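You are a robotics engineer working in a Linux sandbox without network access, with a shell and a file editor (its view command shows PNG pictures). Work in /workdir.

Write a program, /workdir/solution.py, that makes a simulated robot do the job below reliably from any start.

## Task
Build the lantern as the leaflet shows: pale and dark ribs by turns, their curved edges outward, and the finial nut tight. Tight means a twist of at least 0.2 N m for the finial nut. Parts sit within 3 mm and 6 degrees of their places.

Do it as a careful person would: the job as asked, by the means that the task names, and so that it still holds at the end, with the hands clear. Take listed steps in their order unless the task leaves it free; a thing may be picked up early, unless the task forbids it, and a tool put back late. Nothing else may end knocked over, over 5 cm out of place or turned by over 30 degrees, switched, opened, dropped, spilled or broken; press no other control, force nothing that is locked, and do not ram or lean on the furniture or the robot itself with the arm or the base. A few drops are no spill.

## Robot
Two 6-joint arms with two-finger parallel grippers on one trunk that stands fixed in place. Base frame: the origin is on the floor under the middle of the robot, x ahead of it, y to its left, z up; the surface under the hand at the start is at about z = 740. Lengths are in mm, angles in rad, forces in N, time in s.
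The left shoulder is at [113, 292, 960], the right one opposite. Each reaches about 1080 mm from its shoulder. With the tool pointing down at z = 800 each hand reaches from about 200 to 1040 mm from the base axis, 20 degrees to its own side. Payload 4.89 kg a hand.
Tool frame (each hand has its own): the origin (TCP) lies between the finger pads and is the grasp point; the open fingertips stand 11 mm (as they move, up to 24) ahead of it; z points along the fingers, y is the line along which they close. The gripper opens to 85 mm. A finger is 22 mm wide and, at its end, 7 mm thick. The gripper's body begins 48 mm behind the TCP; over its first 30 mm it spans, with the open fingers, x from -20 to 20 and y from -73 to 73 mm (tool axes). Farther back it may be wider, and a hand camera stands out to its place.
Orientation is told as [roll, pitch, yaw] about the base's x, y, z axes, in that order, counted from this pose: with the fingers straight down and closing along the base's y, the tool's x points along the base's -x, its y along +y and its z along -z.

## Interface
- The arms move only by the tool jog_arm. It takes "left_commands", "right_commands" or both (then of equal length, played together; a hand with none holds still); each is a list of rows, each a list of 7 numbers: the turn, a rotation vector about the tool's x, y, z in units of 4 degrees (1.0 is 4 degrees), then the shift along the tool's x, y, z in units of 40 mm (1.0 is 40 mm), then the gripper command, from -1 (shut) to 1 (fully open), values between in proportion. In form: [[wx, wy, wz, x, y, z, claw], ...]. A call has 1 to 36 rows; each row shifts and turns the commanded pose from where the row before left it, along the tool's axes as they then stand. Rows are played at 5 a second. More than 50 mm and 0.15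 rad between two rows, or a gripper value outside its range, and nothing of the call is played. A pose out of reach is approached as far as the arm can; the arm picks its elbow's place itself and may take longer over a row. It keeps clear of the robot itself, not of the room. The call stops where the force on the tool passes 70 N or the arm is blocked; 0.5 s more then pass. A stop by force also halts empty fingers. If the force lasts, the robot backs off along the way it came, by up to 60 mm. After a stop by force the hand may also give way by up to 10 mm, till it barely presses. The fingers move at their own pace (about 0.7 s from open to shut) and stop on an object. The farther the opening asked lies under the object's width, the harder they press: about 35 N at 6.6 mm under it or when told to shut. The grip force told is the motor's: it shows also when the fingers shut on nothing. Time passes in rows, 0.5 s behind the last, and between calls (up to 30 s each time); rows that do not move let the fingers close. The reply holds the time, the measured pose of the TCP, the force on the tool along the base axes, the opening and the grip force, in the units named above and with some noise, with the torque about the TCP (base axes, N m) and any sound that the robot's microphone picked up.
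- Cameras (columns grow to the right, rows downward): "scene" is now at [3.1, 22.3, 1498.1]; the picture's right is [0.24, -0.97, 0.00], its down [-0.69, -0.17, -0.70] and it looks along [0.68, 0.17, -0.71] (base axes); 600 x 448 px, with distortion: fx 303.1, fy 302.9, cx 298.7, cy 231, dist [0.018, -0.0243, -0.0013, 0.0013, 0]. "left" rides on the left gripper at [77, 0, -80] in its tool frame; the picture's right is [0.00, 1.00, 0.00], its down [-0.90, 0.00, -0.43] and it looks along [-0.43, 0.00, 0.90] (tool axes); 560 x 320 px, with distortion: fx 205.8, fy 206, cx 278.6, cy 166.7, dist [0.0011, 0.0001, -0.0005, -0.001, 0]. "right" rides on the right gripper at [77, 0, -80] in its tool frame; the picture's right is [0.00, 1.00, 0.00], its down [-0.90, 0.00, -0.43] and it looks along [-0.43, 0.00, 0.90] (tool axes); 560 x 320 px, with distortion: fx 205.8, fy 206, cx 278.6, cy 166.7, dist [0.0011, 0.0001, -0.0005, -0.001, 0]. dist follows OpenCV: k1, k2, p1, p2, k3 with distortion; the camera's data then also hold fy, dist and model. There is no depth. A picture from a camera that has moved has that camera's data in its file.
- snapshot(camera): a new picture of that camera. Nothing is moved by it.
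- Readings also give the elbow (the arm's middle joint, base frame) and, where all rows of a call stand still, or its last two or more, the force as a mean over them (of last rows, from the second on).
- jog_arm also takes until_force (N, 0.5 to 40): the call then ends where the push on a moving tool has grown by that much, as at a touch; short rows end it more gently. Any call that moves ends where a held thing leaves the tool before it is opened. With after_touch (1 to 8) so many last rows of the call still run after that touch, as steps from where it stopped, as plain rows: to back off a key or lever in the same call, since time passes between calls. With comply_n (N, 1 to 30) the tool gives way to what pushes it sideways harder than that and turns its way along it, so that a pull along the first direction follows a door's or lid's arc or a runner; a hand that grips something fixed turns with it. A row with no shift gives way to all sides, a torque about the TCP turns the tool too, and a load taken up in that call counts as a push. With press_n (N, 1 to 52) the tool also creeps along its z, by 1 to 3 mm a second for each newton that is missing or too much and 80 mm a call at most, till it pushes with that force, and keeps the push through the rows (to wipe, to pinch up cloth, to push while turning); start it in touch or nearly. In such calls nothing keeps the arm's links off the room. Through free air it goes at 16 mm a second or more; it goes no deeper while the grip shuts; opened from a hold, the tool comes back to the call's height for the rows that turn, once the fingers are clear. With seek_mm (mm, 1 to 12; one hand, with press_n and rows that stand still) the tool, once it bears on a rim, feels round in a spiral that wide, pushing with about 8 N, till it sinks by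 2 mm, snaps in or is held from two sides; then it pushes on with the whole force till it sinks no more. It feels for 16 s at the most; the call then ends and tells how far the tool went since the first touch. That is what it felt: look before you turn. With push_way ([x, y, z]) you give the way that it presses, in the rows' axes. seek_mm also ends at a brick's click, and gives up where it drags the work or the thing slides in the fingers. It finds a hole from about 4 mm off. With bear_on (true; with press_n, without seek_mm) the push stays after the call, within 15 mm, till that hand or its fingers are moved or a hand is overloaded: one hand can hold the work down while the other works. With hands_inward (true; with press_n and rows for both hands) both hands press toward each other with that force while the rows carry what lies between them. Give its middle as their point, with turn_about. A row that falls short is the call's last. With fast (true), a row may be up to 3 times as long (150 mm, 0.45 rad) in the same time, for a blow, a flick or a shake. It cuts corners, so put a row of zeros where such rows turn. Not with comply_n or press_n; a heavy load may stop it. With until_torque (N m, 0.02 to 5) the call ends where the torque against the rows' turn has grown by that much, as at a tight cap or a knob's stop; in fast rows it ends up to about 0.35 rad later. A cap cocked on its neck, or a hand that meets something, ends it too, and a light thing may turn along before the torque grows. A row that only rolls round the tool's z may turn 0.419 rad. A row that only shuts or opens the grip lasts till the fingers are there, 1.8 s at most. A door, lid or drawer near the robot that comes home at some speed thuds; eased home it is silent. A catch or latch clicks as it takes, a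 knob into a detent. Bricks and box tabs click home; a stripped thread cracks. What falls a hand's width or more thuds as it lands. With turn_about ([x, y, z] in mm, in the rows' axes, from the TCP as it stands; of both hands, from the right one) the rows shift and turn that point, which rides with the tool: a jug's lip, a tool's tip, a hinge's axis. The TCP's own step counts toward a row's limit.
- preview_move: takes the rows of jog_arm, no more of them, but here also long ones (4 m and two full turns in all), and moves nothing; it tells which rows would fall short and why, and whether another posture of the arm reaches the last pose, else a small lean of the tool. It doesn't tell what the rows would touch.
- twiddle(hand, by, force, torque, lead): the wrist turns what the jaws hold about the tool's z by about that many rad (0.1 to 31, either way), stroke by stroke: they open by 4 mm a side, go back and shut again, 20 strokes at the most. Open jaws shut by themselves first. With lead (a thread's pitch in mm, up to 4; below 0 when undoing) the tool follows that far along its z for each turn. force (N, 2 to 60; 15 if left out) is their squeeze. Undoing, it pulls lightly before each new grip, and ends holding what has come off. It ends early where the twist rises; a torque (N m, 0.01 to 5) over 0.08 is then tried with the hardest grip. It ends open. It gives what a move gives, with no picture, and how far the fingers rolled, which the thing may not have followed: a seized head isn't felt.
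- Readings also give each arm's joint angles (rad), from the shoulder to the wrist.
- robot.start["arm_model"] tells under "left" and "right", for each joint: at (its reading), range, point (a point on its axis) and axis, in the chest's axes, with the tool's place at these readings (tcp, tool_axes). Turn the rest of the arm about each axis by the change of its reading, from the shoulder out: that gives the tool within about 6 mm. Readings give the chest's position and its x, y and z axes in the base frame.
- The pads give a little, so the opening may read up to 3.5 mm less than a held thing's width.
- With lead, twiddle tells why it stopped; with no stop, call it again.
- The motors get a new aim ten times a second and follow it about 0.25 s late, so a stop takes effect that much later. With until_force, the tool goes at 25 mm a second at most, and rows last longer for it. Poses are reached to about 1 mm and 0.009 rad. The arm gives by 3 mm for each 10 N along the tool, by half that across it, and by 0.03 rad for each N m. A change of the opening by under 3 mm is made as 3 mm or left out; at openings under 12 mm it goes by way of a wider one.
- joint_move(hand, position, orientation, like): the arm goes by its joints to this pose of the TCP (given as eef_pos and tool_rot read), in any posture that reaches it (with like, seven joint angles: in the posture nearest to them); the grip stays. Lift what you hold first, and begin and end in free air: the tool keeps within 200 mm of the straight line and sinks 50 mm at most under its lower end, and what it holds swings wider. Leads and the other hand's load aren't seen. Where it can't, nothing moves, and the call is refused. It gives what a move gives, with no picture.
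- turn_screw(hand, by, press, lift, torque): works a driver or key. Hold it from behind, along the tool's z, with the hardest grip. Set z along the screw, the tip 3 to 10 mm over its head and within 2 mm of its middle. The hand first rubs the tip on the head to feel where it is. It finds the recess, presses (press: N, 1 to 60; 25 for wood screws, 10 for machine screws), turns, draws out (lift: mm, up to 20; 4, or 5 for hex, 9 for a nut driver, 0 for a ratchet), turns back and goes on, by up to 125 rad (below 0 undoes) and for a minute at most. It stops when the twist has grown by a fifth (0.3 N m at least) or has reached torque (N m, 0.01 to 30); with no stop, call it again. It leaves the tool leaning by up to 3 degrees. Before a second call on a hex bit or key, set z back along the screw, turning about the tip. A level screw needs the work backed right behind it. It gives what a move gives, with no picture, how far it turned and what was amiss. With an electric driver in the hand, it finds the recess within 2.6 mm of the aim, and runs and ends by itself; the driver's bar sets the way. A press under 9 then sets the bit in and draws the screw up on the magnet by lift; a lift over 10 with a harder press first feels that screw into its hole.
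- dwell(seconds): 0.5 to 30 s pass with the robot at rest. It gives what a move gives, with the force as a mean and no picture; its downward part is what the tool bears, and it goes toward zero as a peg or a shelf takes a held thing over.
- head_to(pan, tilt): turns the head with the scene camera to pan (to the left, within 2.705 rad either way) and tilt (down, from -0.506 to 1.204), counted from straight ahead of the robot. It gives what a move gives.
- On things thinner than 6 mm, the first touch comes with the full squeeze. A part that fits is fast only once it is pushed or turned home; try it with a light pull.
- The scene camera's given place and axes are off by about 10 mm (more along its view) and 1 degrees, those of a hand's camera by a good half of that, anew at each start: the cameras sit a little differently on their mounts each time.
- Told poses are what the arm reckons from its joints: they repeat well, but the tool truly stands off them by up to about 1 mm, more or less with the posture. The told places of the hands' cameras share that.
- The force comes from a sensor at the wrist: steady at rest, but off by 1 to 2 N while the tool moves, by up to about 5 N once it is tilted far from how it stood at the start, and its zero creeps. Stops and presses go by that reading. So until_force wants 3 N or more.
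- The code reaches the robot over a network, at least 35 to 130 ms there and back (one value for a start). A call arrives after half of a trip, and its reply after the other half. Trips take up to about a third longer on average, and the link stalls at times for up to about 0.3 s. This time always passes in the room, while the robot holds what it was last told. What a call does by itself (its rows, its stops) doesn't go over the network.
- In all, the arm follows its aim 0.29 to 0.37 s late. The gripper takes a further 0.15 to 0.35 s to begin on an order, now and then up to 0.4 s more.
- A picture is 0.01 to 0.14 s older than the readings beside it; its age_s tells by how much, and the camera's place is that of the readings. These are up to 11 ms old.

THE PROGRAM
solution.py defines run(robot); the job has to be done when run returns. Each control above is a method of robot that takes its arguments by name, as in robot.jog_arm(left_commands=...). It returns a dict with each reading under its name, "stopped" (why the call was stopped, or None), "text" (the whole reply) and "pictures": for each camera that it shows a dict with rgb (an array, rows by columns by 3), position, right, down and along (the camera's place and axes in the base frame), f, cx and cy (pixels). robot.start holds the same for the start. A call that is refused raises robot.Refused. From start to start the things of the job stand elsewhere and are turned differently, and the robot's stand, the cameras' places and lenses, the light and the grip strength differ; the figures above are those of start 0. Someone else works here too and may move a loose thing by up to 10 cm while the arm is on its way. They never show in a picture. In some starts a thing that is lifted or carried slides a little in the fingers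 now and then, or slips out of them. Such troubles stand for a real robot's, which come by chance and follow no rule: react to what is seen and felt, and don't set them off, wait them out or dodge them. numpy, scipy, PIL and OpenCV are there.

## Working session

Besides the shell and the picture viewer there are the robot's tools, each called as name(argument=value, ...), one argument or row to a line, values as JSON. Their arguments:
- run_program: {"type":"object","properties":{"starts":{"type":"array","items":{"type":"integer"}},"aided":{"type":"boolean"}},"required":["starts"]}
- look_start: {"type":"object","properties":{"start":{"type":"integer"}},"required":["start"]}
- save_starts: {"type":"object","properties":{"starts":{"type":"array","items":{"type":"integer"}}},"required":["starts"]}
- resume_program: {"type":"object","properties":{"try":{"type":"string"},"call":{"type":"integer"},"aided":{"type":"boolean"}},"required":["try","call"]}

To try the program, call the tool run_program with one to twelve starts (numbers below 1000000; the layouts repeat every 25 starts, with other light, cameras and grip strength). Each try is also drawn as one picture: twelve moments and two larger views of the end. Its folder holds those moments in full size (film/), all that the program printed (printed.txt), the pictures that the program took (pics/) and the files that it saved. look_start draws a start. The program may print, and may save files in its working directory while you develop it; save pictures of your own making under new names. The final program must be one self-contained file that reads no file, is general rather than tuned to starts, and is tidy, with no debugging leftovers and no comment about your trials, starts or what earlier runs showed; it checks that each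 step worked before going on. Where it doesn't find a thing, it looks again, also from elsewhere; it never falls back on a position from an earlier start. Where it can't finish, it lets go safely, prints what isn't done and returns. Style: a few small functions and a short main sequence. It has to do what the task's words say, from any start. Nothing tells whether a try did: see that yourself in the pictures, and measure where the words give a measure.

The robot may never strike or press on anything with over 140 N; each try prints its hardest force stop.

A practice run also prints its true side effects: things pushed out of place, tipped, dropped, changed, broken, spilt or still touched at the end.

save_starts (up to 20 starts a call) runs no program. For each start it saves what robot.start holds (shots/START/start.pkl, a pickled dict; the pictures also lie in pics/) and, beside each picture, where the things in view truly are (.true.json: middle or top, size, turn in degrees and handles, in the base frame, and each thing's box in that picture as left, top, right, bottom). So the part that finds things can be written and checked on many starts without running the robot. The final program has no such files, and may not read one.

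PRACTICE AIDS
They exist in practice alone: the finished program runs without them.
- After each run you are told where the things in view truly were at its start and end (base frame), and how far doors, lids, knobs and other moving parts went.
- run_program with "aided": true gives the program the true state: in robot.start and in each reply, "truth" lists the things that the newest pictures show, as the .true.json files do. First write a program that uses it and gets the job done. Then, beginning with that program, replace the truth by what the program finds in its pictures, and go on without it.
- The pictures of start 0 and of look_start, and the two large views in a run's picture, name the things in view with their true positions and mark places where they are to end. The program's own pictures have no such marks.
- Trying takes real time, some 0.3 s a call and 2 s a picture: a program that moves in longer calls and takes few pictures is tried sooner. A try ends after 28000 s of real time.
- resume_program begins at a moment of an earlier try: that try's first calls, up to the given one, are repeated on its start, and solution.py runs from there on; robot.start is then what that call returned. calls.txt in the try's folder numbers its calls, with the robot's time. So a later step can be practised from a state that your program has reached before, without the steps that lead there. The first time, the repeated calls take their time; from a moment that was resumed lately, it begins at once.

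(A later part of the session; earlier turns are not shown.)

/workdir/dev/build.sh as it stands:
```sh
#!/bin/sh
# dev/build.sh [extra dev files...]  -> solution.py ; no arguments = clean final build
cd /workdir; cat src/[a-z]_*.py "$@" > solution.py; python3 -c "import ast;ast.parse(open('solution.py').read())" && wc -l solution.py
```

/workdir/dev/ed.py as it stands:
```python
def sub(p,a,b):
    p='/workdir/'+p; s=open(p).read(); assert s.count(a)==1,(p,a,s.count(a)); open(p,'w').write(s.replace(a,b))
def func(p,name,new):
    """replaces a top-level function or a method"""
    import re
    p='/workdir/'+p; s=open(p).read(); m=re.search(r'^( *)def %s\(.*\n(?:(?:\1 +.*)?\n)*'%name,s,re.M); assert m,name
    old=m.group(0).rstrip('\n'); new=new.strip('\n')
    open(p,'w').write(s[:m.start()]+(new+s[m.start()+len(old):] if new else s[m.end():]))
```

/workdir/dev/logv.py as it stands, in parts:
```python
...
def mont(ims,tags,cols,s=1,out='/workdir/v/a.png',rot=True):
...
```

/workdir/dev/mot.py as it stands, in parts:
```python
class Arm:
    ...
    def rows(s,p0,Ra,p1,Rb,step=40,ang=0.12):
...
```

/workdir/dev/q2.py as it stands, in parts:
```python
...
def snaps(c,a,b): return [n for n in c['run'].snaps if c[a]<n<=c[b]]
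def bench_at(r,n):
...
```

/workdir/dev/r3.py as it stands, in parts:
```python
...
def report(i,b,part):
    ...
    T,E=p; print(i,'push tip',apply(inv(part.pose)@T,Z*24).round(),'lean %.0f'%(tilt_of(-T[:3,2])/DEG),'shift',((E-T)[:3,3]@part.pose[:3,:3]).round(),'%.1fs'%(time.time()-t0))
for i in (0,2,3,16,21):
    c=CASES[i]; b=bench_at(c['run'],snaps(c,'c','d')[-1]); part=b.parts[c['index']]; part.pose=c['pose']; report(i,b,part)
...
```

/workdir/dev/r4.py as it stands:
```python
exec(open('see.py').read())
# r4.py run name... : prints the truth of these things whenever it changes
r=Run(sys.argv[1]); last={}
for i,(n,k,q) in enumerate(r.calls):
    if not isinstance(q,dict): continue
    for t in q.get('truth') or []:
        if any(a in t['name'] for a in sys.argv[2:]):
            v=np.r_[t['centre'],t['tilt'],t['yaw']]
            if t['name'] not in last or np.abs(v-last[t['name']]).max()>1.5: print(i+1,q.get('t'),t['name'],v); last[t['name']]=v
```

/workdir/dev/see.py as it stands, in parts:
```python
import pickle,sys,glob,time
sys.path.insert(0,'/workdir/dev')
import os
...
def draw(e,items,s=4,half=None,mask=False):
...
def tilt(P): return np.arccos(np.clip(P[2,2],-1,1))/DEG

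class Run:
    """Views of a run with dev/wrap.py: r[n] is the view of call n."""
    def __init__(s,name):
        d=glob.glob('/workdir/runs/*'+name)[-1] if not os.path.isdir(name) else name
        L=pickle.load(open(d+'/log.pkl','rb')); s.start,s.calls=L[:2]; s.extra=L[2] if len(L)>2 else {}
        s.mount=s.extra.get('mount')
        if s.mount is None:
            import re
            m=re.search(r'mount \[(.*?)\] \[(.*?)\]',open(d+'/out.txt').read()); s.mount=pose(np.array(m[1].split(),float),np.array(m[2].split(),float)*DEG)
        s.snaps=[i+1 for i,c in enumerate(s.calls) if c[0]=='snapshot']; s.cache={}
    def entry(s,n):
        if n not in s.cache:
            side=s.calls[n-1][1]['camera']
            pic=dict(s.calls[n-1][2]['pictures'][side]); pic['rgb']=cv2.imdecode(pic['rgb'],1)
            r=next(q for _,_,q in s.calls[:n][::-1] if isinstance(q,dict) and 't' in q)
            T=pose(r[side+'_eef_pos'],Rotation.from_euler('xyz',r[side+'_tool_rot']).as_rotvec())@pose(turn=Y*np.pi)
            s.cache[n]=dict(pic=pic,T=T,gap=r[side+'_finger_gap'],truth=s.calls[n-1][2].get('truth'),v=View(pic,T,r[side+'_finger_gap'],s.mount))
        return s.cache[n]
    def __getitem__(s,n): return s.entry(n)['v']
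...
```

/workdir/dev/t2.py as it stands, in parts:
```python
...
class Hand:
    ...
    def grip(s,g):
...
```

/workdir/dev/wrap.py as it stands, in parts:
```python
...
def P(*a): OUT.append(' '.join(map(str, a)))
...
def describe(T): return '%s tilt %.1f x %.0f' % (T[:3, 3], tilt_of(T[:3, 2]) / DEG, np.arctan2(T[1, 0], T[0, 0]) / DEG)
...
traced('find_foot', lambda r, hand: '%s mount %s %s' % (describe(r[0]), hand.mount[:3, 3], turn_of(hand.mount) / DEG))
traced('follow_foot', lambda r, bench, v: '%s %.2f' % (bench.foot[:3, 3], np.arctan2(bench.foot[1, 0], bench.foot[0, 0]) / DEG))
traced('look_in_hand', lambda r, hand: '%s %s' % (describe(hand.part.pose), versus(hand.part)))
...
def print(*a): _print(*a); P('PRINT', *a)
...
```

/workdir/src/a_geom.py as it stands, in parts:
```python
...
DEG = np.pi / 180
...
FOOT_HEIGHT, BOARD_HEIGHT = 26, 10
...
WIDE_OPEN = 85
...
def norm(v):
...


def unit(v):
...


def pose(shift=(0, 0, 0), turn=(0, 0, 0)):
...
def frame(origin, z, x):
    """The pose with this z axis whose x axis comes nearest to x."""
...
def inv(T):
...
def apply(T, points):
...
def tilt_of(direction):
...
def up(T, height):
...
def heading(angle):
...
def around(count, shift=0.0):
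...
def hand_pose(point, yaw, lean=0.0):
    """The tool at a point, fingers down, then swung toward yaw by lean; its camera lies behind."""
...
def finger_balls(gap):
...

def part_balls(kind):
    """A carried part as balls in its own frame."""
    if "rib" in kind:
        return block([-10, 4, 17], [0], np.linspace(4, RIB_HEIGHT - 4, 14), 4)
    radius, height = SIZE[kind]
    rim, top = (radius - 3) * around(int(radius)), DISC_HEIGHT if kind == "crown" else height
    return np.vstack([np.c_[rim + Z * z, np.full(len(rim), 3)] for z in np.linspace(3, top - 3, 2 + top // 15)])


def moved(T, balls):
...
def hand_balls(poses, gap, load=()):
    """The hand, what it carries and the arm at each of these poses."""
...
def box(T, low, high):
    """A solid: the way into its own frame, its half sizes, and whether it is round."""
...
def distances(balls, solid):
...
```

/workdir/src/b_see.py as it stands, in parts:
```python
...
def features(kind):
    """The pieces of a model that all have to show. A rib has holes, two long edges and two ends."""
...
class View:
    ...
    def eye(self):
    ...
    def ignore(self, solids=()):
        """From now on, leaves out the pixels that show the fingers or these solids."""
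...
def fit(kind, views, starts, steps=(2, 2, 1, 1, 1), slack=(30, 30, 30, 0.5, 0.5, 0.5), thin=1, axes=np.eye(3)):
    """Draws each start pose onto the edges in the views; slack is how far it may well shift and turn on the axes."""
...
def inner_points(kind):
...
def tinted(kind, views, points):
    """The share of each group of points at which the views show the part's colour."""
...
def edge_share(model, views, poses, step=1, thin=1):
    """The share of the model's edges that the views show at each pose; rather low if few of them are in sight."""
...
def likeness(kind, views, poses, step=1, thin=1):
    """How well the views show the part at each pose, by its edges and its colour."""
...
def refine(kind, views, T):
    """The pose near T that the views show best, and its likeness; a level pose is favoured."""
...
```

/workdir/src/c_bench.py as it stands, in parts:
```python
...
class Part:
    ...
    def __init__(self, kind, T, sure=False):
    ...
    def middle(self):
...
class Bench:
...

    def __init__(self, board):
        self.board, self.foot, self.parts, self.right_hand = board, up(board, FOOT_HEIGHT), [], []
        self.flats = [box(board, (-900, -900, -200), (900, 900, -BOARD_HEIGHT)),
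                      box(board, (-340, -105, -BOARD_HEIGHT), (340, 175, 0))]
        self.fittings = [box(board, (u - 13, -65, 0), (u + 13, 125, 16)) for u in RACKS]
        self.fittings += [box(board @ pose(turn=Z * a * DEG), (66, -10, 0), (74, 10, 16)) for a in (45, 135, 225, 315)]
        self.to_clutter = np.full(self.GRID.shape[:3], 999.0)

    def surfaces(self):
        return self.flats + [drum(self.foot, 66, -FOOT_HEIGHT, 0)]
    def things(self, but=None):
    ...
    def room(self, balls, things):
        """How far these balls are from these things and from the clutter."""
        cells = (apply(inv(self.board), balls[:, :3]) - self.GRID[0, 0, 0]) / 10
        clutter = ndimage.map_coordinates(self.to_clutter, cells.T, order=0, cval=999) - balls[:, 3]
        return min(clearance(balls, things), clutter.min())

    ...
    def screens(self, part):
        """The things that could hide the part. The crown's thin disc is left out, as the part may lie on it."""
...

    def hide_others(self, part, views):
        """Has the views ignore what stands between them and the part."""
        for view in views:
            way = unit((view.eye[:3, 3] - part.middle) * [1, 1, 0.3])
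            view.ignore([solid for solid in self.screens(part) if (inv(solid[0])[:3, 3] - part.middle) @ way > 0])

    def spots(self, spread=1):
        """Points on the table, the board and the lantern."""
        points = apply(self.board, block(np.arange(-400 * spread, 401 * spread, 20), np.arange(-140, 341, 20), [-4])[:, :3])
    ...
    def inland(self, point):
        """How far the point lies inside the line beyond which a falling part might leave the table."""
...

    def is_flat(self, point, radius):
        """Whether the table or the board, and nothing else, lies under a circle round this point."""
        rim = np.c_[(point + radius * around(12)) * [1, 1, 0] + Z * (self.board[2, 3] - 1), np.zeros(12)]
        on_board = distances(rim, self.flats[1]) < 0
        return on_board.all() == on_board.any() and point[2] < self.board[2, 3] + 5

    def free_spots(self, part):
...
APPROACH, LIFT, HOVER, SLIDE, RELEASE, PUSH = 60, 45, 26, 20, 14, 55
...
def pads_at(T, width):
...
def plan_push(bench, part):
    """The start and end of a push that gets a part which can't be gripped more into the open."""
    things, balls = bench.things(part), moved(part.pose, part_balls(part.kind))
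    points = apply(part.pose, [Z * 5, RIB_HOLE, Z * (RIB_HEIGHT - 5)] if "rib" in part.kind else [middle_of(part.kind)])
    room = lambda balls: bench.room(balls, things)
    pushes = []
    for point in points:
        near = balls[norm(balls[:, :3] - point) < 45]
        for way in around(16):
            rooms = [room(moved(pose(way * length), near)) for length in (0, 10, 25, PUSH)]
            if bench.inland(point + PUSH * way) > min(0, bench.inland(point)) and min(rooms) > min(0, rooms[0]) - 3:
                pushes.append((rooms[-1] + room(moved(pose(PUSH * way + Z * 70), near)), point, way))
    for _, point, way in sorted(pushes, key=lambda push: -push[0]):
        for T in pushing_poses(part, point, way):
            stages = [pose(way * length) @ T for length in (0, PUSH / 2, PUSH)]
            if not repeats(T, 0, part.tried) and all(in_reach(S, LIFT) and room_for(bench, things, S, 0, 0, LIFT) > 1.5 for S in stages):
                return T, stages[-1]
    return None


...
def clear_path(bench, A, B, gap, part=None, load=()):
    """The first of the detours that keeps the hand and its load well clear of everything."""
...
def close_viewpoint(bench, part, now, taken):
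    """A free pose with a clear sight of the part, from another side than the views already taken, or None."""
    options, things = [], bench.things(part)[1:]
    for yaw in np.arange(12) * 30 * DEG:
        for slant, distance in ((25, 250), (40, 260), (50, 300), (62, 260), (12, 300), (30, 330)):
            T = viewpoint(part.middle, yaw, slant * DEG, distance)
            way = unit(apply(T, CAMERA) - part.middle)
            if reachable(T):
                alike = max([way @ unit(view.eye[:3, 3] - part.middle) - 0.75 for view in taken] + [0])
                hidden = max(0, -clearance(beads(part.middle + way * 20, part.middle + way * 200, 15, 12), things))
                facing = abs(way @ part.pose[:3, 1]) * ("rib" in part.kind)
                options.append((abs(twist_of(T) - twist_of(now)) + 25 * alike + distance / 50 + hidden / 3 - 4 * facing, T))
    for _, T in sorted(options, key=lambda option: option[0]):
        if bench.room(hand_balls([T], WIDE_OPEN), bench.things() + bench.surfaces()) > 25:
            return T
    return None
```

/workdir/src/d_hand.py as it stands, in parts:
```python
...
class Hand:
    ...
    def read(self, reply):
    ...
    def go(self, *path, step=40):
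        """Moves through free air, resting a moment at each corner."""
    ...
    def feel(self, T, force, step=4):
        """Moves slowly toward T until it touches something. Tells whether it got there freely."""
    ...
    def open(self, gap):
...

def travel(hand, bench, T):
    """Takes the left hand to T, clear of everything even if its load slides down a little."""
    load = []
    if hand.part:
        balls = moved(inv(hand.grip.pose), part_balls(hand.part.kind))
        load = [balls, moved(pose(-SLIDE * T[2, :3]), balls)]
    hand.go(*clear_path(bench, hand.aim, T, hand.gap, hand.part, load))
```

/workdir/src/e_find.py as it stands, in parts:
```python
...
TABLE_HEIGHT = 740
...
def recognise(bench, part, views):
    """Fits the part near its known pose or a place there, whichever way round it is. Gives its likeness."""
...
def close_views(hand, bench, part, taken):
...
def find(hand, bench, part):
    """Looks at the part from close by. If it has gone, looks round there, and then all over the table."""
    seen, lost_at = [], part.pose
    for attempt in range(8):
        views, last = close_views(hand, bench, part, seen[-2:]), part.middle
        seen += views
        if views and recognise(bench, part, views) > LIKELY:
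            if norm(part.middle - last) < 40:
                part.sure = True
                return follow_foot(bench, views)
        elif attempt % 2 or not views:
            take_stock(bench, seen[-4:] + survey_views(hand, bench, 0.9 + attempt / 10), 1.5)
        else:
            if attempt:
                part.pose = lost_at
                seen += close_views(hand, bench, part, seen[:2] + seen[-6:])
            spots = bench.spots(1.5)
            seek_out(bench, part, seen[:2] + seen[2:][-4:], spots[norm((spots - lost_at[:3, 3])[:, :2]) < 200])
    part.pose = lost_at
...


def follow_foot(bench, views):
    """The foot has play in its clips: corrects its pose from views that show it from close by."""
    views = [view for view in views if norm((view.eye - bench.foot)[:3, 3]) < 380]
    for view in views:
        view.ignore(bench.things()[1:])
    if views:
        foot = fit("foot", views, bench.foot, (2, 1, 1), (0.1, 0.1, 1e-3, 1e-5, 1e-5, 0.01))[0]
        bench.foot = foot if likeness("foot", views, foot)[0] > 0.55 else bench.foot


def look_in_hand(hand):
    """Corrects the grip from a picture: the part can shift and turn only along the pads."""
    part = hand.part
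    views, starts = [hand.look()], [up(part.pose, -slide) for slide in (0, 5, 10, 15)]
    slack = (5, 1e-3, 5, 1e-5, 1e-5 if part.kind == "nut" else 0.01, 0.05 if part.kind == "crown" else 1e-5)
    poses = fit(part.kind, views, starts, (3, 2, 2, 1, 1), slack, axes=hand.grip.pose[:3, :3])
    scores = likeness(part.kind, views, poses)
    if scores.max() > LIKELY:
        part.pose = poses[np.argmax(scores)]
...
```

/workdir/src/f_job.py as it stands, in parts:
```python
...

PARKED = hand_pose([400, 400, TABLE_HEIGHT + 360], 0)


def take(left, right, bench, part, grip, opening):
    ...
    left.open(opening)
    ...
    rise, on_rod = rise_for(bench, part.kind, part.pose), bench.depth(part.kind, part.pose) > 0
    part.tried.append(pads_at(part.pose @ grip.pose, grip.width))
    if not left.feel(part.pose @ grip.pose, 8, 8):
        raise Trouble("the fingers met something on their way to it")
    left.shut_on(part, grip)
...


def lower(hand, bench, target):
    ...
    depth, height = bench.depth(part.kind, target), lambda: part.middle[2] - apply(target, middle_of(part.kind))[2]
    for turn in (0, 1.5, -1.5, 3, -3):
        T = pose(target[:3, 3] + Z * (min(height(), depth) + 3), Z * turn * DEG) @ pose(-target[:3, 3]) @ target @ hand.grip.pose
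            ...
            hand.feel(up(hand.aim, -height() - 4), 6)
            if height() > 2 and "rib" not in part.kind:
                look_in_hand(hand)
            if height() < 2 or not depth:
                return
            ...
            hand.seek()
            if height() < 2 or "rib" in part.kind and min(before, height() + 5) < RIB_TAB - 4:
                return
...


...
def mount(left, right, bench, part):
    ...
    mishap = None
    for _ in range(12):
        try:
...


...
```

View /workdir/v/a.png

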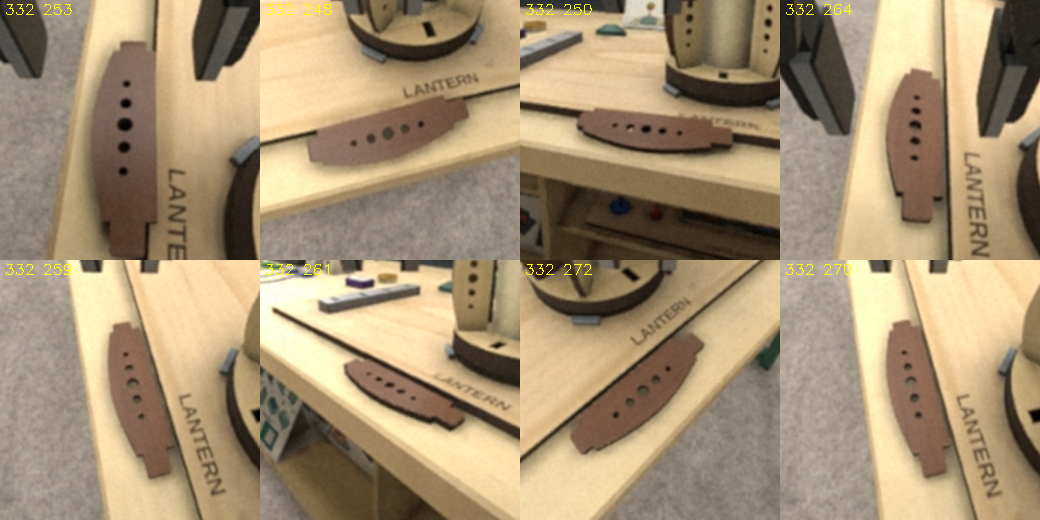

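```bash
cd /workdir/dev && cat > /tmp/e3.py <<'EOF'
import sys; sys.path.insert(0,'/workdir/dev')
from ed import *
A='src/a_geom.py'; C='src/c_bench.py'; E='src/e_find.py'; F='src/f_job.py'; D='src/d_hand.py'
sub(A,'''def part_balls(kind):''','''JAW_BALLS = np.vstack([finger_balls(gap) for gap in (0, 30, 55)])


def part_balls(kind):''')
func(D,'travel','''
def travel(hand, bench, T):
    """Takes the left hand to T, clear of everything even if its load slides down or its fingers shut."""
    load = [finger_balls(gap) for gap in (0, 30, 55) if gap < hand.gap]
    if hand.part:
        balls = moved(inv(hand.grip.pose), part_balls(hand.part.kind))
        load = [balls, moved(pose(-SLIDE * T[2, :3]), balls)]
    hand.go(*clear_path(bench, hand.aim, T, hand.gap, hand.part, load))
''')
sub(A,'''JAW_BALLS = np.vstack([finger_balls(gap) for gap in (0, 30, 55)])


''','')
sub(C,'hand_balls([T], WIDE_OPEN), bench.things()','hand_balls([T], WIDE_OPEN, [finger_balls(0)]), bench.things()')
sub(C,'''    def __init__(self, board):
        self.board, self.foot, self.parts, self.right_hand = board, up(board, FOOT_HEIGHT), [], []
        self.flats = [''','''    def __init__(self, board):
        self.foot, self.parts, self.right_hand = up(board, FOOT_HEIGHT), [], []
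        self.to_grid, self.to_clutter = inv(board), np.full(self.GRID.shape[:3], 999.0)
        self.place(board)

    def place(self, board):
        self.board = board
        self.flats = [''')
sub(C,'''        self.to_clutter = np.full(self.GRID.shape[:3], 999.0)

    def surfaces''','''
    def move_foot(self, foot):
        """Takes along what is mounted on the foot and, unless it has left its clips, the board and what is on it."""
        change, self.foot = foot @ inv(self.foot), foot
        with_board = tilt_of(foot[:3, 2]) < DEG and norm((foot - self.board)[:2, 3]) > 4
        for part in self.parts:
            if part.mounted or with_board and not part.sure is None and distances(np.r_[part.middle[:2], self.board[2, 3] - 1, 0][None], self.flats[1]) < 0:
                part.pose = change @ part.pose
        if with_board:
            self.place(change @ self.board)

    def surfaces''')
sub(C,'cells = (apply(inv(self.board), balls[:, :3])','cells = (apply(self.to_grid, balls[:, :3])')
EOF
python3 /tmp/e3.py; cat > r6.py <<'EOF'
exec(open('see.py').read()); exec('def bench_at'+open('q2.py').read().split("def bench_at")[1].split("if __name__")[0])
# foot tracking on all pairs of close views of runs
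def foot_fits(bench,views):
    near=fit("foot", views, bench.foot, (2, 1, 1), (0.1, 0.1, 1e-3, 1e-5, 1e-5, 0.01))[0]
    starts=[pose(s)@bench.foot for s in np.vstack([[0,0,0],10*around(6),22*around(10),36*around(14)])]
    slid=fit("foot",views,starts,(3,2,2,1,1),(30,30,1e-3,1e-5,1e-5,.05),thin=2)
    sc=likeness("foot",views,slid,thin=2); slid=slid[np.argmax(sc)]
    free=fit("foot",views,slid)[0]
    return [near,slid,free],likeness("foot",views,[near,slid,free])
for name in sys.argv[1:]:
    r=Run(name); S=r.extra['state']; prev=None; rows=[]
    for a,b in zip(r.snaps,r.snaps[1:]):
        if a not in S or b not in S or b-a>5 or S[b]['grip'] or len(S[b]['parts'])<14 or b<30 or r.entry(a)['gap']!=r.entry(b)['gap']: continue
        bench=bench_at(r,b); views=[v for v in (r[a],r[b]) if norm((v.eye-bench.foot)[:3,3])<380]
        if not views: continue
        for v in views: v.ignore(bench.things()[1:])
        t0=time.time(); P,s=foot_fits(bench,views)
        t=next((t for t in (r.entry(b)['truth'] or [])+(r.entry(a)['truth'] or []) if 'foot' in t['name']),None)
        err=lambda T:'%4.1f'%norm(apply(T,Z*64)-t['centre']) if t else '   -'
        if s.max()>s[0]+.04 or s[0]<.5: print(name[-3:],b,len(views),'mounted',sum(p.mounted for p in bench.parts),s,'err',*map(err,P),'tilt %.1f'%tilt(P[2]),t and t['tilt'],'%.1fs'%(time.time()-t0))
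        rows.append(s)
    print(name,len(rows),'min',np.min(rows,0),'median',np.median(rows,0))
EOF
python3 r6.py 019_start332 019_start330 019_start336 019_start339
```

```text
332 50 1 mounted 1 [0.75 0.77 0.81] err  1.8  2.3  7.2 tilt 0.5 0 0.0s
332 67 2 mounted 1 [0.75 0.75 0.8 ] err  1.9  1.9  0.9 tilt 0.2 0 0.1s
332 69 2 mounted 2 [0.69 0.72 0.75] err  2.0  2.8  0.7 tilt 0.0 0 0.1s
332 71 2 mounted 2 [0.67 0.7  0.73] err  1.8  2.2  1.2 tilt 0.2 0 0.1s
332 88 2 mounted 2 [0.68 0.69 0.72] err  1.9  2.3  1.1 tilt 0.1 0 0.1s
332 104 2 mounted 3 [0.76 0.77 0.82] err  2.0  2.5  1.1 tilt 0.2 0 0.1s
332 117 1 mounted 4 [0.54 0.61 0.61] err  2.0  2.5  1.0 tilt 0.6 0 0.0s
332 121 1 mounted 4 [0.2 0.2 0.2] err  2.0  2.0  2.0 tilt 0.0 0 0.0s
332 168 2 mounted 6 [0.7  0.71 0.75] err  2.1  1.8  3.3 tilt 1.1 0 0.1s
332 184 2 mounted 7 [0.65 0.77 0.77] err  2.0  1.7  1.6 tilt 0.0 0 0.1s
332 213 2 mounted 9 [0.65 0.55 0.7 ] err  2.0  1.6  2.1 tilt 3.5 0 0.1s
332 215 1 mounted 9 [0.2  0.27 0.2 ] err  2.0  3.4 12.0 tilt 4.6 0 0.0s
332 250 2 mounted 10 [0.7  0.72 0.76] err  2.0  2.2 10.0 tilt 4.6 0 0.1s
332 261 2 mounted 10 [0.19 0.71 0.76] err 12.0  2.1  6.2 tilt 2.9 0 0.1s
332 272 2 mounted 10 [0.17 0.8  0.83] err 12.0  2.0  2.7 tilt 1.8 0 0.1s
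332 281 2 mounted 10 [0.3  0.68 0.71] err 12.0  2.3  2.2 tilt 0.4 0 0.1s
332 290 2 mounted 10 [0.25 0.7  0.74] err 11.9  2.4  2.4 tilt 0.7 0 0.1s
332 299 2 mounted 10 [0.17 0.75 0.76] err 12.0  2.4  1.6 tilt 2.4 0 0.1s
332 308 2 mounted 10 [0.17 0.73 0.76] err 12.1  2.2  2.8 tilt 3.0 0 0.1s
332 317 2 mounted 10 [0.21 0.7  0.71] err 12.1  2.1  2.4 tilt 1.9 0 0.1s
332 326 2 mounted 10 [0.25 0.64 0.64] err 11.9  2.8  3.4 tilt 0.3 0 0.1s
332 335 2 mounted 10 [0.21 0.63 0.67] err 12.0  2.4  2.8 tilt 2.3 0 0.1s
332 341 2 mounted 10 [0.21 0.62 0.67] err 12.0  2.7  3.7 tilt 2.0 0 0.1s
019_start332 31 min [0.17 0.2  0.2 ] median [0.67 0.71 0.75]
330 113 2 mounted 3 [0.63 0.69 0.81] err  4.4  5.1  1.1 tilt 2.2 2 0.1s
330 132 2 mounted 3 [0.63 0.69 0.81] err  3.8  4.6  0.7 tilt 2.2 2 0.1s
330 151 2 mounted 3 [0.66 0.69 0.81] err  4.0  4.7  0.7 tilt 2.1 2 0.1s
330 170 2 mounted 3 [0.64 0.68 0.8 ] err  4.2  5.1  0.8 tilt 2.3 2 0.1s
330 188 2 mounted 3 [0.69 0.69 0.78] err  4.3  4.5  1.0 tilt 2.2 2 0.1s
330 210 2 mounted 4 [0.45 0.46 0.75] err  4.6  4.1  1.7 tilt 2.4 2 0.1s
330 229 2 mounted 4 [0.54 0.55 0.8 ] err  3.5  4.0  0.5 tilt 2.4 2 0.1s
330 250 2 mounted 4 [0.42 0.46 0.74] err  4.0  4.1  1.3 tilt 2.6 2 0.1s
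330 269 2 mounted 4 [0.54 0.54 0.78] err  3.8  3.8  1.0 tilt 2.4 2 0.1s
330 286 2 mounted 4 [0.46 0.49 0.75] err  4.0  4.1  1.2 tilt 2.4 2 0.1s
330 304 2 mounted 4 [0.4  0.46 0.74] err  3.7  3.6  1.4 tilt 2.5 2 0.1s
330 324 2 mounted 4 [0.47 0.55 0.78] err  3.4  4.1  0.7 tilt 2.5 2 0.1s
330 344 2 mounted 4 [0.45 0.48 0.67] err  4.2  4.0  1.1 tilt 2.4 2 0.1s
330 360 2 mounted 4 [0.08 0.33 0.54] err 39.0  6.3  1.0 tilt 3.8 4 0.1s
330 364 2 mounted 4 [0.1  0.4  0.65] err 39.0  4.9  1.4 tilt 3.6 4 0.1s
330 366 1 mounted 4 [0.13 0.55 0.75] err 39.0  4.8  5.6 tilt 4.7 4 0.0s
330 404 2 mounted 4 [0.07 0.38 0.63] err 39.0  6.1  1.0 tilt 3.3 4 0.1s
330 406 2 mounted 4 [0.07 0.46 0.75] err 39.0  5.7  1.1 tilt 3.1 4 0.1s
330 409 2 mounted 4 [0.06 0.28 0.6 ] err 39.0  5.5  1.5 tilt 3.4 4 0.1s
019_start330 26 min [0.06 0.28 0.54] median [0.54 0.55 0.78]
336 73 2 mounted 2 [0.75 0.76 0.79] err  1.9  2.1  1.0 tilt 0.7 0 0.1s
336 75 2 mounted 2 [0.57 0.67 0.7 ] err  2.0  2.8  3.5 tilt 2.0 0 0.0s
336 107 2 mounted 3 [0.75 0.77 0.79] err  2.0  2.4  0.5 tilt 0.3 0 0.1s
336 111 2 mounted 3 [0.78 0.81 0.83] err  1.9  1.9  0.9 tilt 0.1 0 0.1s
336 151 2 mounted 3 [0.72 0.75 0.77] err  1.9  2.2  1.4 tilt 0.6 0 0.1s
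336 169 2 mounted 4 [0.74 0.78 0.79] err  1.9  2.3  0.9 tilt 0.5 0 0.1s
336 191 2 mounted 5 [0.65 0.72 0.68] err  2.2  2.3  2.0 tilt 1.4 0 0.1s
336 204 2 mounted 6 [0.76 0.81 0.82] err  2.1  2.5  2.4 tilt 0.3 0 0.1s
336 206 2 mounted 6 [0.71 0.79 0.79] err  2.2  2.6  3.1 tilt 0.2 0 0.1s
336 208 1 mounted 6 [0.54 0.68 0.75] err  2.2  3.4 16.4 tilt 5.6 0 0.0s
336 263 2 mounted 7 [0.78 0.83 0.82] err  1.9  2.0  1.9 tilt 0.5 0 0.1s
336 265 2 mounted 7 [0.72 0.78 0.78] err  1.9  2.2  2.2 tilt 0.2 0 0.1s
336 289 2 mounted 7 [0.66 0.7  0.76] err  1.9  2.2  0.6 tilt 0.4 0 0.1s
336 422 2 mounted 11 [0.6  0.61 0.7 ] err  1.9  2.0  9.0 tilt 5.0 0 0.1s
336 424 2 mounted 12 [0.61 0.66 0.64] err  1.9  1.9  5.2 tilt 0.6 0 0.1s
336 426 2 mounted 12 [0.42 0.48 0.53] err    -    -    - tilt 4.0 None 0.1s
336 443 1 mounted 12 [0.47 0.49 0.43] err  1.9  2.4  5.1 tilt 5.7 0 0.0s
336 445 1 mounted 13 [0.47 0.5  0.51] err  1.9  2.6 14.4 tilt 6.9 0 0.0s
336 447 1 mounted 13 [0.37 0.42 0.64] err  2.0  3.6  5.6 tilt 7.5 0 0.0s
336 465 1 mounted 13 [0.68 0.73 0.47] err  2.0  3.1 26.8 tilt 7.0 0 0.0s
336 484 1 mounted 13 [0.2  0.26 0.17] err  2.1 46.6 48.1 tilt 3.2 0 0.0s
019_start336 40 min [0.2  0.26 0.17] median [0.72 0.73 0.74]
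339 75 2 mounted 2 [0.4  0.45 0.47] err  0.9  2.2  4.4 tilt 3.0 0 0.0s
339 133 2 mounted 4 [0.7  0.75 0.76] err  1.2  1.2  0.5 tilt 0.2 0 0.1s
339 167 2 mounted 6 [0.63 0.71 0.75] err  1.3  1.0  3.0 tilt 0.9 0 0.1s
339 180 2 mounted 7 [0.64 0.73 0.74] err  1.2  1.3  2.1 tilt 0.9 0 0.1s
339 182 2 mounted 7 [0.65 0.72 0.76] err  1.2  1.2  6.2 tilt 2.9 0 0.1s
339 184 2 mounted 7 [0.46 0.5  0.48] err  1.3  1.2  3.3 tilt 2.3 0 0.0s
339 201 2 mounted 7 [0.71 0.73 0.75] err  1.2  0.8  4.4 tilt 2.6 0 0.1s
339 217 2 mounted 8 [0.69 0.7  0.74] err  1.1  1.4  3.8 tilt 0.2 0 0.1s
339 219 2 mounted 8 [0.41 0.46 0.44] err  1.0  1.1  0.5 tilt 0.6 0 0.0s
339 279 2 mounted 9 [0.7  0.75 0.76] err  1.0  1.0  1.0 tilt 0.6 0 0.1s
339 316 2 mounted 11 [0.65 0.7  0.72] err  0.9  1.2  4.0 tilt 1.1 0 0.1s
339 318 2 mounted 11 [0.56 0.64 0.64] err  0.9  1.7  3.2 tilt 1.7 0 0.1s
339 334 2 mounted 11 [0.58 0.58 0.65] err  0.9  0.9 11.2 tilt 5.9 0 0.1s
339 338 2 mounted 12 [0.36 0.44 0.48] err    -    -    - tilt 5.1 None 0.0s
339 355 2 mounted 12 [0.44 0.44 0.37] err  0.9  1.0 42.2 tilt 37.0 0 0.1s
339 357 2 mounted 13 [0.6  0.68 0.7 ] err  0.9  2.1 10.1 tilt 4.9 0 0.1s
339 359 1 mounted 13 [0.65 0.7  0.69] err  0.9  1.8 11.4 tilt 5.3 0 0.0s
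339 379 1 mounted 13 [0.2  0.26 0.23] err  1.1 17.9 19.8 tilt 10.8 0 0.0s
019_start339 33 min [0.2  0.26 0.23] median [0.65 0.7  0.72]
```

```bash
cd /workdir/dev && cat > /tmp/e4.py <<'EOF'
import sys; sys.path.insert(0,'/workdir/dev')
from ed import *
A='src/a_geom.py'; C='src/c_bench.py'; E='src/e_find.py'; F='src/f_job.py'; D='src/d_hand.py'
func(C,'move_foot','''
    def move_foot(self, foot):
        """Takes along what is mounted on the foot. A level foot that has moved far has moved with the board."""
        change, self.foot = foot @ inv(self.foot), foot
        with_board = tilt_of(foot[:3, 2]) < DEG and norm((foot - self.board)[:2, 3]) > 5
        for part in self.parts:
            if part.mounted or with_board and self.over_board(part.middle[None]).all():
                part.pose = change @ part.pose
        if with_board:
            self.place(pose((foot - self.board)[:3, 3] * [1, 1, 0]) @ self.board)

    def over_board(self, points):
        return distances(np.c_[points[:, :2], np.tile([self.board[2, 3] - 1, 0], (len(points), 1))], self.flats[1]) < 0
''')
func(C,'is_flat','''
    def is_flat(self, point, radius):
        """Whether the table or the board, and nothing else, lies under a circle round this point."""
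        on_board = self.over_board(point + radius * around(12))
        return on_board.all() == on_board.any() and point[2] < self.board[2, 3] + 5
''')
func(E,'follow_foot','''
def follow_foot(bench, views):
    """Corrects the foot's pose from close views. It has play in its clips, and may have been shoved or tilted."""
    views = [view for view in views if norm((view.eye - bench.foot)[:3, 3]) < 380]
    if not views:
        return
    for view in views:
        view.ignore(bench.things()[1:])
    level = frame(np.r_[bench.foot[:2, 3], bench.board[2, 3] + FOOT_HEIGHT], Z, bench.foot[:3, 0])
    starts = [pose(shift) @ level for shift in np.vstack([5 * around(3), 15 * around(8), 32 * around(14)])]
    shoved = fit("foot", views, starts, (3, 2, 2, 1, 1), (30, 30, 1e-3, 1e-5, 1e-5, 0.05))
    shoved = shoved[np.argmax(likeness("foot", views, shoved))]
    near, tilted = fit("foot", views, bench.foot, (2, 1, 1), (0.1, 0.1, 1e-3, 1e-5, 1e-5, 0.01))[0], fit("foot", views, shoved)[0]
    scores = likeness("foot", views, [near, shoved, tilted])
    best = 2 if len(views) > 1 and scores[2] > scores[:2].max() + 0.11 else int(scores[1] > scores[0] + 0.15)
    if scores[best] > 0.55:
        bench.move_foot([near, shoved, tilted][best])
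''')
sub(E,'''        views, last = close_views(hand, bench, part, seen[-2:]), part.middle
        seen += views
''','''        views = close_views(hand, bench, part, seen[-2:])
        follow_foot(bench, views)
        seen, last = seen + views, part.middle
''')
sub(E,'''                part.sure = True
                return follow_foot(bench, views)
''','''                part.sure = True
                return
''')
# lowering
sub(F,'''    for turn in (0, 1.5, -1.5, 3, -3):''','''    down = NEARLY_DOWN.get(part.kind, 2)
    for turn in (0, 1.5, -1.5, 3, -3):''')
sub(F,'if height() > 2 and "rib" not in part.kind:','if height() > down and "rib" not in part.kind:')
sub(F,'if height() < 2 or not depth:','if height() < down or not depth:')
sub(F,'if height() < 2 or "rib" in','if height() < down or "rib" in')
sub(F,'''PARKED = hand_pose([400, 400, TABLE_HEIGHT + 360], 0)
''','''PARKED = hand_pose([400, 400, TABLE_HEIGHT + 360], 0)
NEARLY_DOWN = {"puck": 7, "ring": 7, "shade": 9, "crown": 4, "roof": 6, "nut": 3}  # From here on nothing holds it up.
''')
sub(F,'''    part.tried.append(pads_at(part.pose @ grip.pose, grip.width))
    if not left.feel(part.pose @ grip.pose, 8, 8):
''','''    T = up(part.pose @ grip.pose, -1.5 if part.tried else 0)
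    part.tried.append(pads_at(T, grip.width))
    if not left.feel(T, 8, 8) and norm((left.tool - T)[:3, 3]) > 2.5:
''')
sub(F,'for _ in range(12):','for _ in range(16):')
# pushes: the board's edge is in the way of what lies on the table
sub(C,'''    room = lambda balls: bench.room(balls, things)
    pushes = []''','''    room = lambda balls: bench.room(balls, things + bench.flats[1:] * int(part.middle[2] < bench.board[2, 3]))
    pushes = []''')
sub(C,'''            if bench.inland(point + PUSH * way) > min(0, bench.inland(point)) and min(rooms) > min(0, rooms[0]) - 3:
                pushes.append((rooms[-1] + room(moved(pose(PUSH * way + Z * 70), near)), point, way))
''','''            inland = bench.inland(part.middle + (PUSH - norm(point - part.middle) / 2) * way)
            if inland > -62 and min(rooms) > min(0, rooms[0]) - 3:
                pushes.append((rooms[-1] + room(moved(pose(PUSH * way + Z * 70), near)) / 2 + min(0, inland) / 3, point, way))
''')
sub('dev/wrap.py',"'%s %.2f' % (bench.foot[:3, 3], np.arctan2(bench.foot[1, 0], bench.foot[0, 0]) / DEG))","'%s board %s' % (describe(bench.foot), bench.board[:2, 3]))")
EOF
python3 /tmp/e4.py; cat > r7.py <<'EOF'
exec(open('r3.py').read().split("for i in (0")[0])
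r=Run('019_start332'); 
for a,b in ((259,261),(270,272),(279,281)):
    bench=bench_at(r,b); part=min([p for p in bench.parts if 'rib' in p.kind],key=lambda p:p.middle[2]); part.tried=[]
    V=[r[a],r[b]]; follow_foot(bench,V); print(bench.board[:3,3],bench.foot[:3,3])
    part.pose=bench_at(r,b+3 if b+3 in r.extra['state'] else b).parts[bench.parts.index(part)].pose
    s=recognise(bench,part,V); L=inv(bench.board)@part.pose; print(s,'mid',apply(L,Z*62),'x',L[:3,0],[ (t['centre'],t['tilt']) for t in r.entry(b)['truth'] if t['centre'][2]<760 and 'rib' in t['name']])
    report(b,bench,part)
EOF
python3 r7.py; python3 r3.py
```

```text
[770.87 248.18 748.52] [770.87 248.18 774.52]
0.5692657180205812 mid [ -49.47 -120.17   -2.46] x [-0.02 -0.98 -0.21] [([719.0, 370.0, 743.0], 90)]
261 hand w 35 open 55 at [ 4. 24. 64.] lean 19 0.4s
[771.04 248.21 748.52] [771.04 248.21 774.52]
0.41212382689293214 mid [ -51.85 -122.07   -6.04] x [0.01 0.84 0.54] [([720.0, 371.0, 743.0], 90)]
272 push tip [ -1.   1. 141.] lean 0 shift [  1.  -1. -55.] 1.8s
[770.32 248.27 748.52] [770.32 248.27 774.52]
0.4182120468911058 mid [ -92.91 -117.99   -3.13] x [ 0.08 -0.99 -0.13] [([754.0, 403.0, 743.0], 90)]
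281 hand w 16 open 36 at [ -0. -24.  -0.] lean 9 1.0s
0 hand w 16 open 36 at [ -0. -24.  -2.] lean 10 1.8s
2 hand w 16 open 36 at [ -0.  25. 133.] lean 33 1.7s
3 push tip [  9.  10. 129.] lean 35 shift [-32. -40. -20.] 3.0s
16 hand w 6 open 26 at [-0.  0.  3.] lean 1 0.2s
21 push tip [  1.  22. 106.] lean 0 shift [  1. -47.  28.] 1.4s
018_start331 hand w 34 open 54 at [  3. -23.  50.] lean 5 0.4s
018_start332 hand w 16 open 25 at [  0.  24. 113.] lean 55 1.2s
018_start336 hand w 27 open 47 at [-1. 24. 19.] lean 15 0.9s
324 push tip [ -7.  -2. 137.] lean 20 shift [ 20.   0. -51.] 7.0s
```

```bash
cd /workdir/dev && cat > r8.py <<'EOF'
exec(open('r3.py').read().split("for i in (0")[0])
r=Run('019_start332'); ims=[];tags=[]
for a,b in ((259,261),(270,272),(279,281)):
    bench=bench_at(r,b); part=min([p for p in bench.parts if 'rib' in p.kind],key=lambda p:p.middle[2]); part.tried=[]
    V=[r[a],r[b]]; follow_foot(bench,V)
    t=[t for t in r.entry(b)['truth'] if t['centre'][2]<760 and 'rib' in t['name']][0]
    x=heading(t['yaw']*DEG); T=frame(t['centre'],np.cross(Z,x),x)@pose([-3.5,0,-62]); T2=frame(t['centre'],-np.cross(Z,x),x)@pose([-3.5,0,-62])
    part.pose=T; bench.hide_others(part,V); T=[T,T2][np.argmax(likeness(part.kind,V,[T,T2]))]
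    Tr,s=refine(part.kind,V,T); print(b,'true',likeness(part.kind,V,T),'refined',s,apply(Tr,[3.5,0,62])-t['centre'],Tr[2,0],[edge_share(f,V,Tr[None]) for f in features(part.kind)],tinted(part.kind,V,apply(Tr,inner_points('rib'))))
    for n in (a,b): ims.append(draw(r.entry(n),[(part.kind,Tr)],3,190,True)); tags.append(n)
mont(ims,tags,3)
EOF
python3 r8.py
```

```text
261 true [0.34] refined 0.5698519560967289 [-0.66  0.53  2.3 ] -0.21412335884437603 [array([0.49]), array([0.63]), array([0.43]), array([0.79])] 0.9823529411764705
272 true [0.35] refined 0.37537159475068754 [0.45 0.99 0.23] 7.044766105011301e-06 [array([0.59]), array([0.76]), array([0.06]), array([0.69])] 0.9235294117647058
281 true [0.35] refined 0.5268988126215105 [-0.43  0.56  1.7 ] -0.14329465587921308 [array([0.44]), array([0.6]), array([0.39]), array([0.74])] 0.9823529411764705
```

View /workdir/v/a.png

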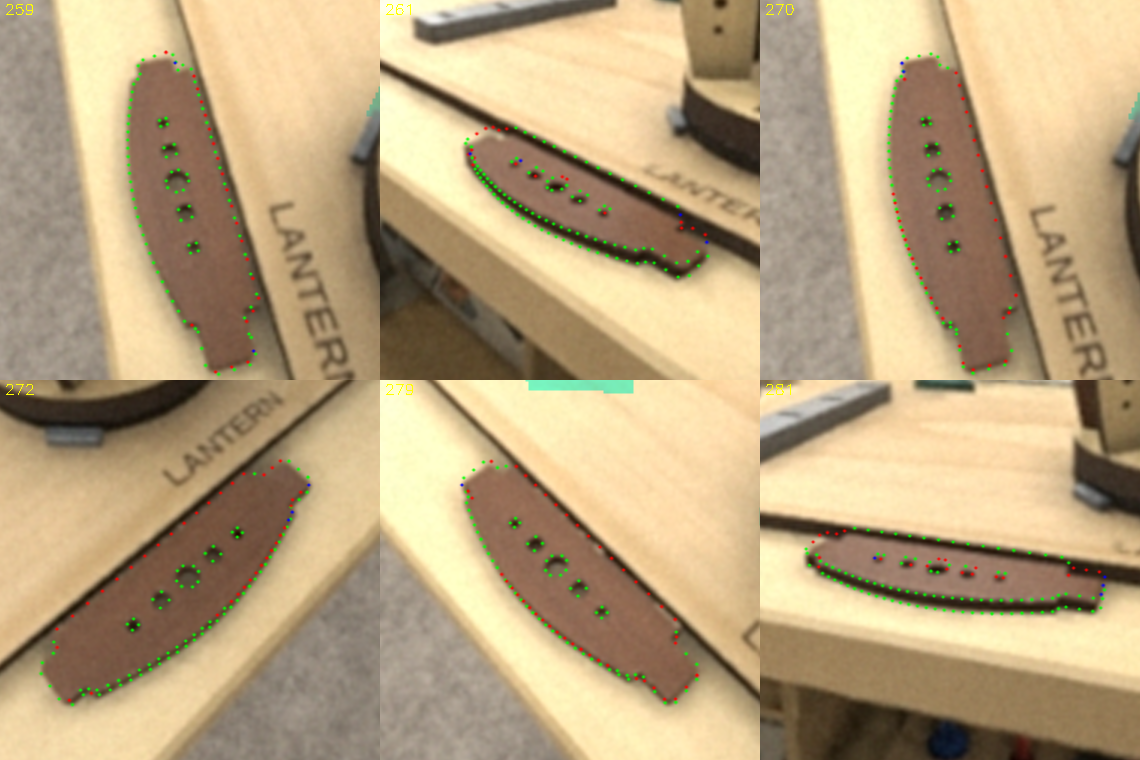

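```bash
cd /workdir/dev && cat > /tmp/e5.py <<'EOF'
import sys; sys.path.insert(0,'/workdir/dev')
from ed import *
C='src/c_bench.py'
func(C,'hide_others','''
    def hide_others(self, part, views):
        """Has the views ignore what stands between them and the part, and the board's dark edge beside a fallen rib."""
        beside = self.rim * ("rib" in part.kind and bool(part.middle[2] < self.board[2, 3] + 2))
        for view in views:
            way = unit((view.eye[:3, 3] - part.middle) * [1, 1, 0.3])
            view.ignore(beside + [solid for solid in self.screens(part) if (inv(solid[0])[:3, 3] - part.middle) @ way > 0])
''')
sub(C,'''        self.fittings = [box(board, (u - 13''','''        self.rim = [box(board, (u, n, -BOARD_HEIGHT), (u + 85, n, 1)) for u in range(-340, 340, 85) for n in (-105, 175)]
        self.fittings = [box(board, (u - 13''')
EOF
python3 /tmp/e5.py; python3 r8.py; python3 r7.py
```

```text
261 true [0.45] refined 0.5092504315611379 [-0.29  1.58  0.35] 7.007343200606139e-06 [array([0.61]), array([0.73]), array([0.2]), array([0.76])] 1.1307692307692307
272 true [0.46] refined 0.501339986952851 [ 0.31  1.21 -0.4 ] 0.000576641989225541 [array([0.61]), array([0.76]), array([0.2]), array([0.68])] 0.9235294117647058
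281 true [0.47] refined 0.4970833498984462 [-0.02  1.02 -0.07] 3.860520179502653e-05 [array([0.58]), array([0.69]), array([0.2]), array([0.77])] 0.9769230769230769
[770.87 248.18 748.52] [770.87 248.18 774.52]
0.5092968729297424 mid [ -50.51 -120.56   -5.17] x [-0.01 -1.    0.  ] [([719.0, 370.0, 743.0], 90)]
261 push tip [ -7.   2. -13.] lean 20 shift [21. -0. 51.] 2.0s
[771.04 248.21 748.52] [771.04 248.21 774.52]
0.5014754018164587 mid [ -51.92 -119.97   -5.93] x [-0.02 -1.    0.  ] [([720.0, 371.0, 743.0], 90)]
272 push tip [-5.  5. -7.] lean 35 shift [22. -0. 50.] 2.1s
[770.32 248.27 748.52] [770.32 248.27 774.52]
0.42196237437947237 mid [ -93.33 -117.82   -5.5 ] x [ 0.08 -1.    0.  ] [([754.0, 403.0, 743.0], 90)]
281 push tip [-10.  -1. -15.] lean 20 shift [25.  0. 49.] 1.9s
```

```bash
cd /workdir && sed -i 's/^def choose(rng): .*/def choose(rng): return set(rng.choice([0, 1, 2, 11, 12, 13], 3, replace=False))/' dev/drop.py && dev/build.sh dev/wrap.py dev/drop.py && python3 -c "import solution"
```

```text
1644 solution.py
```

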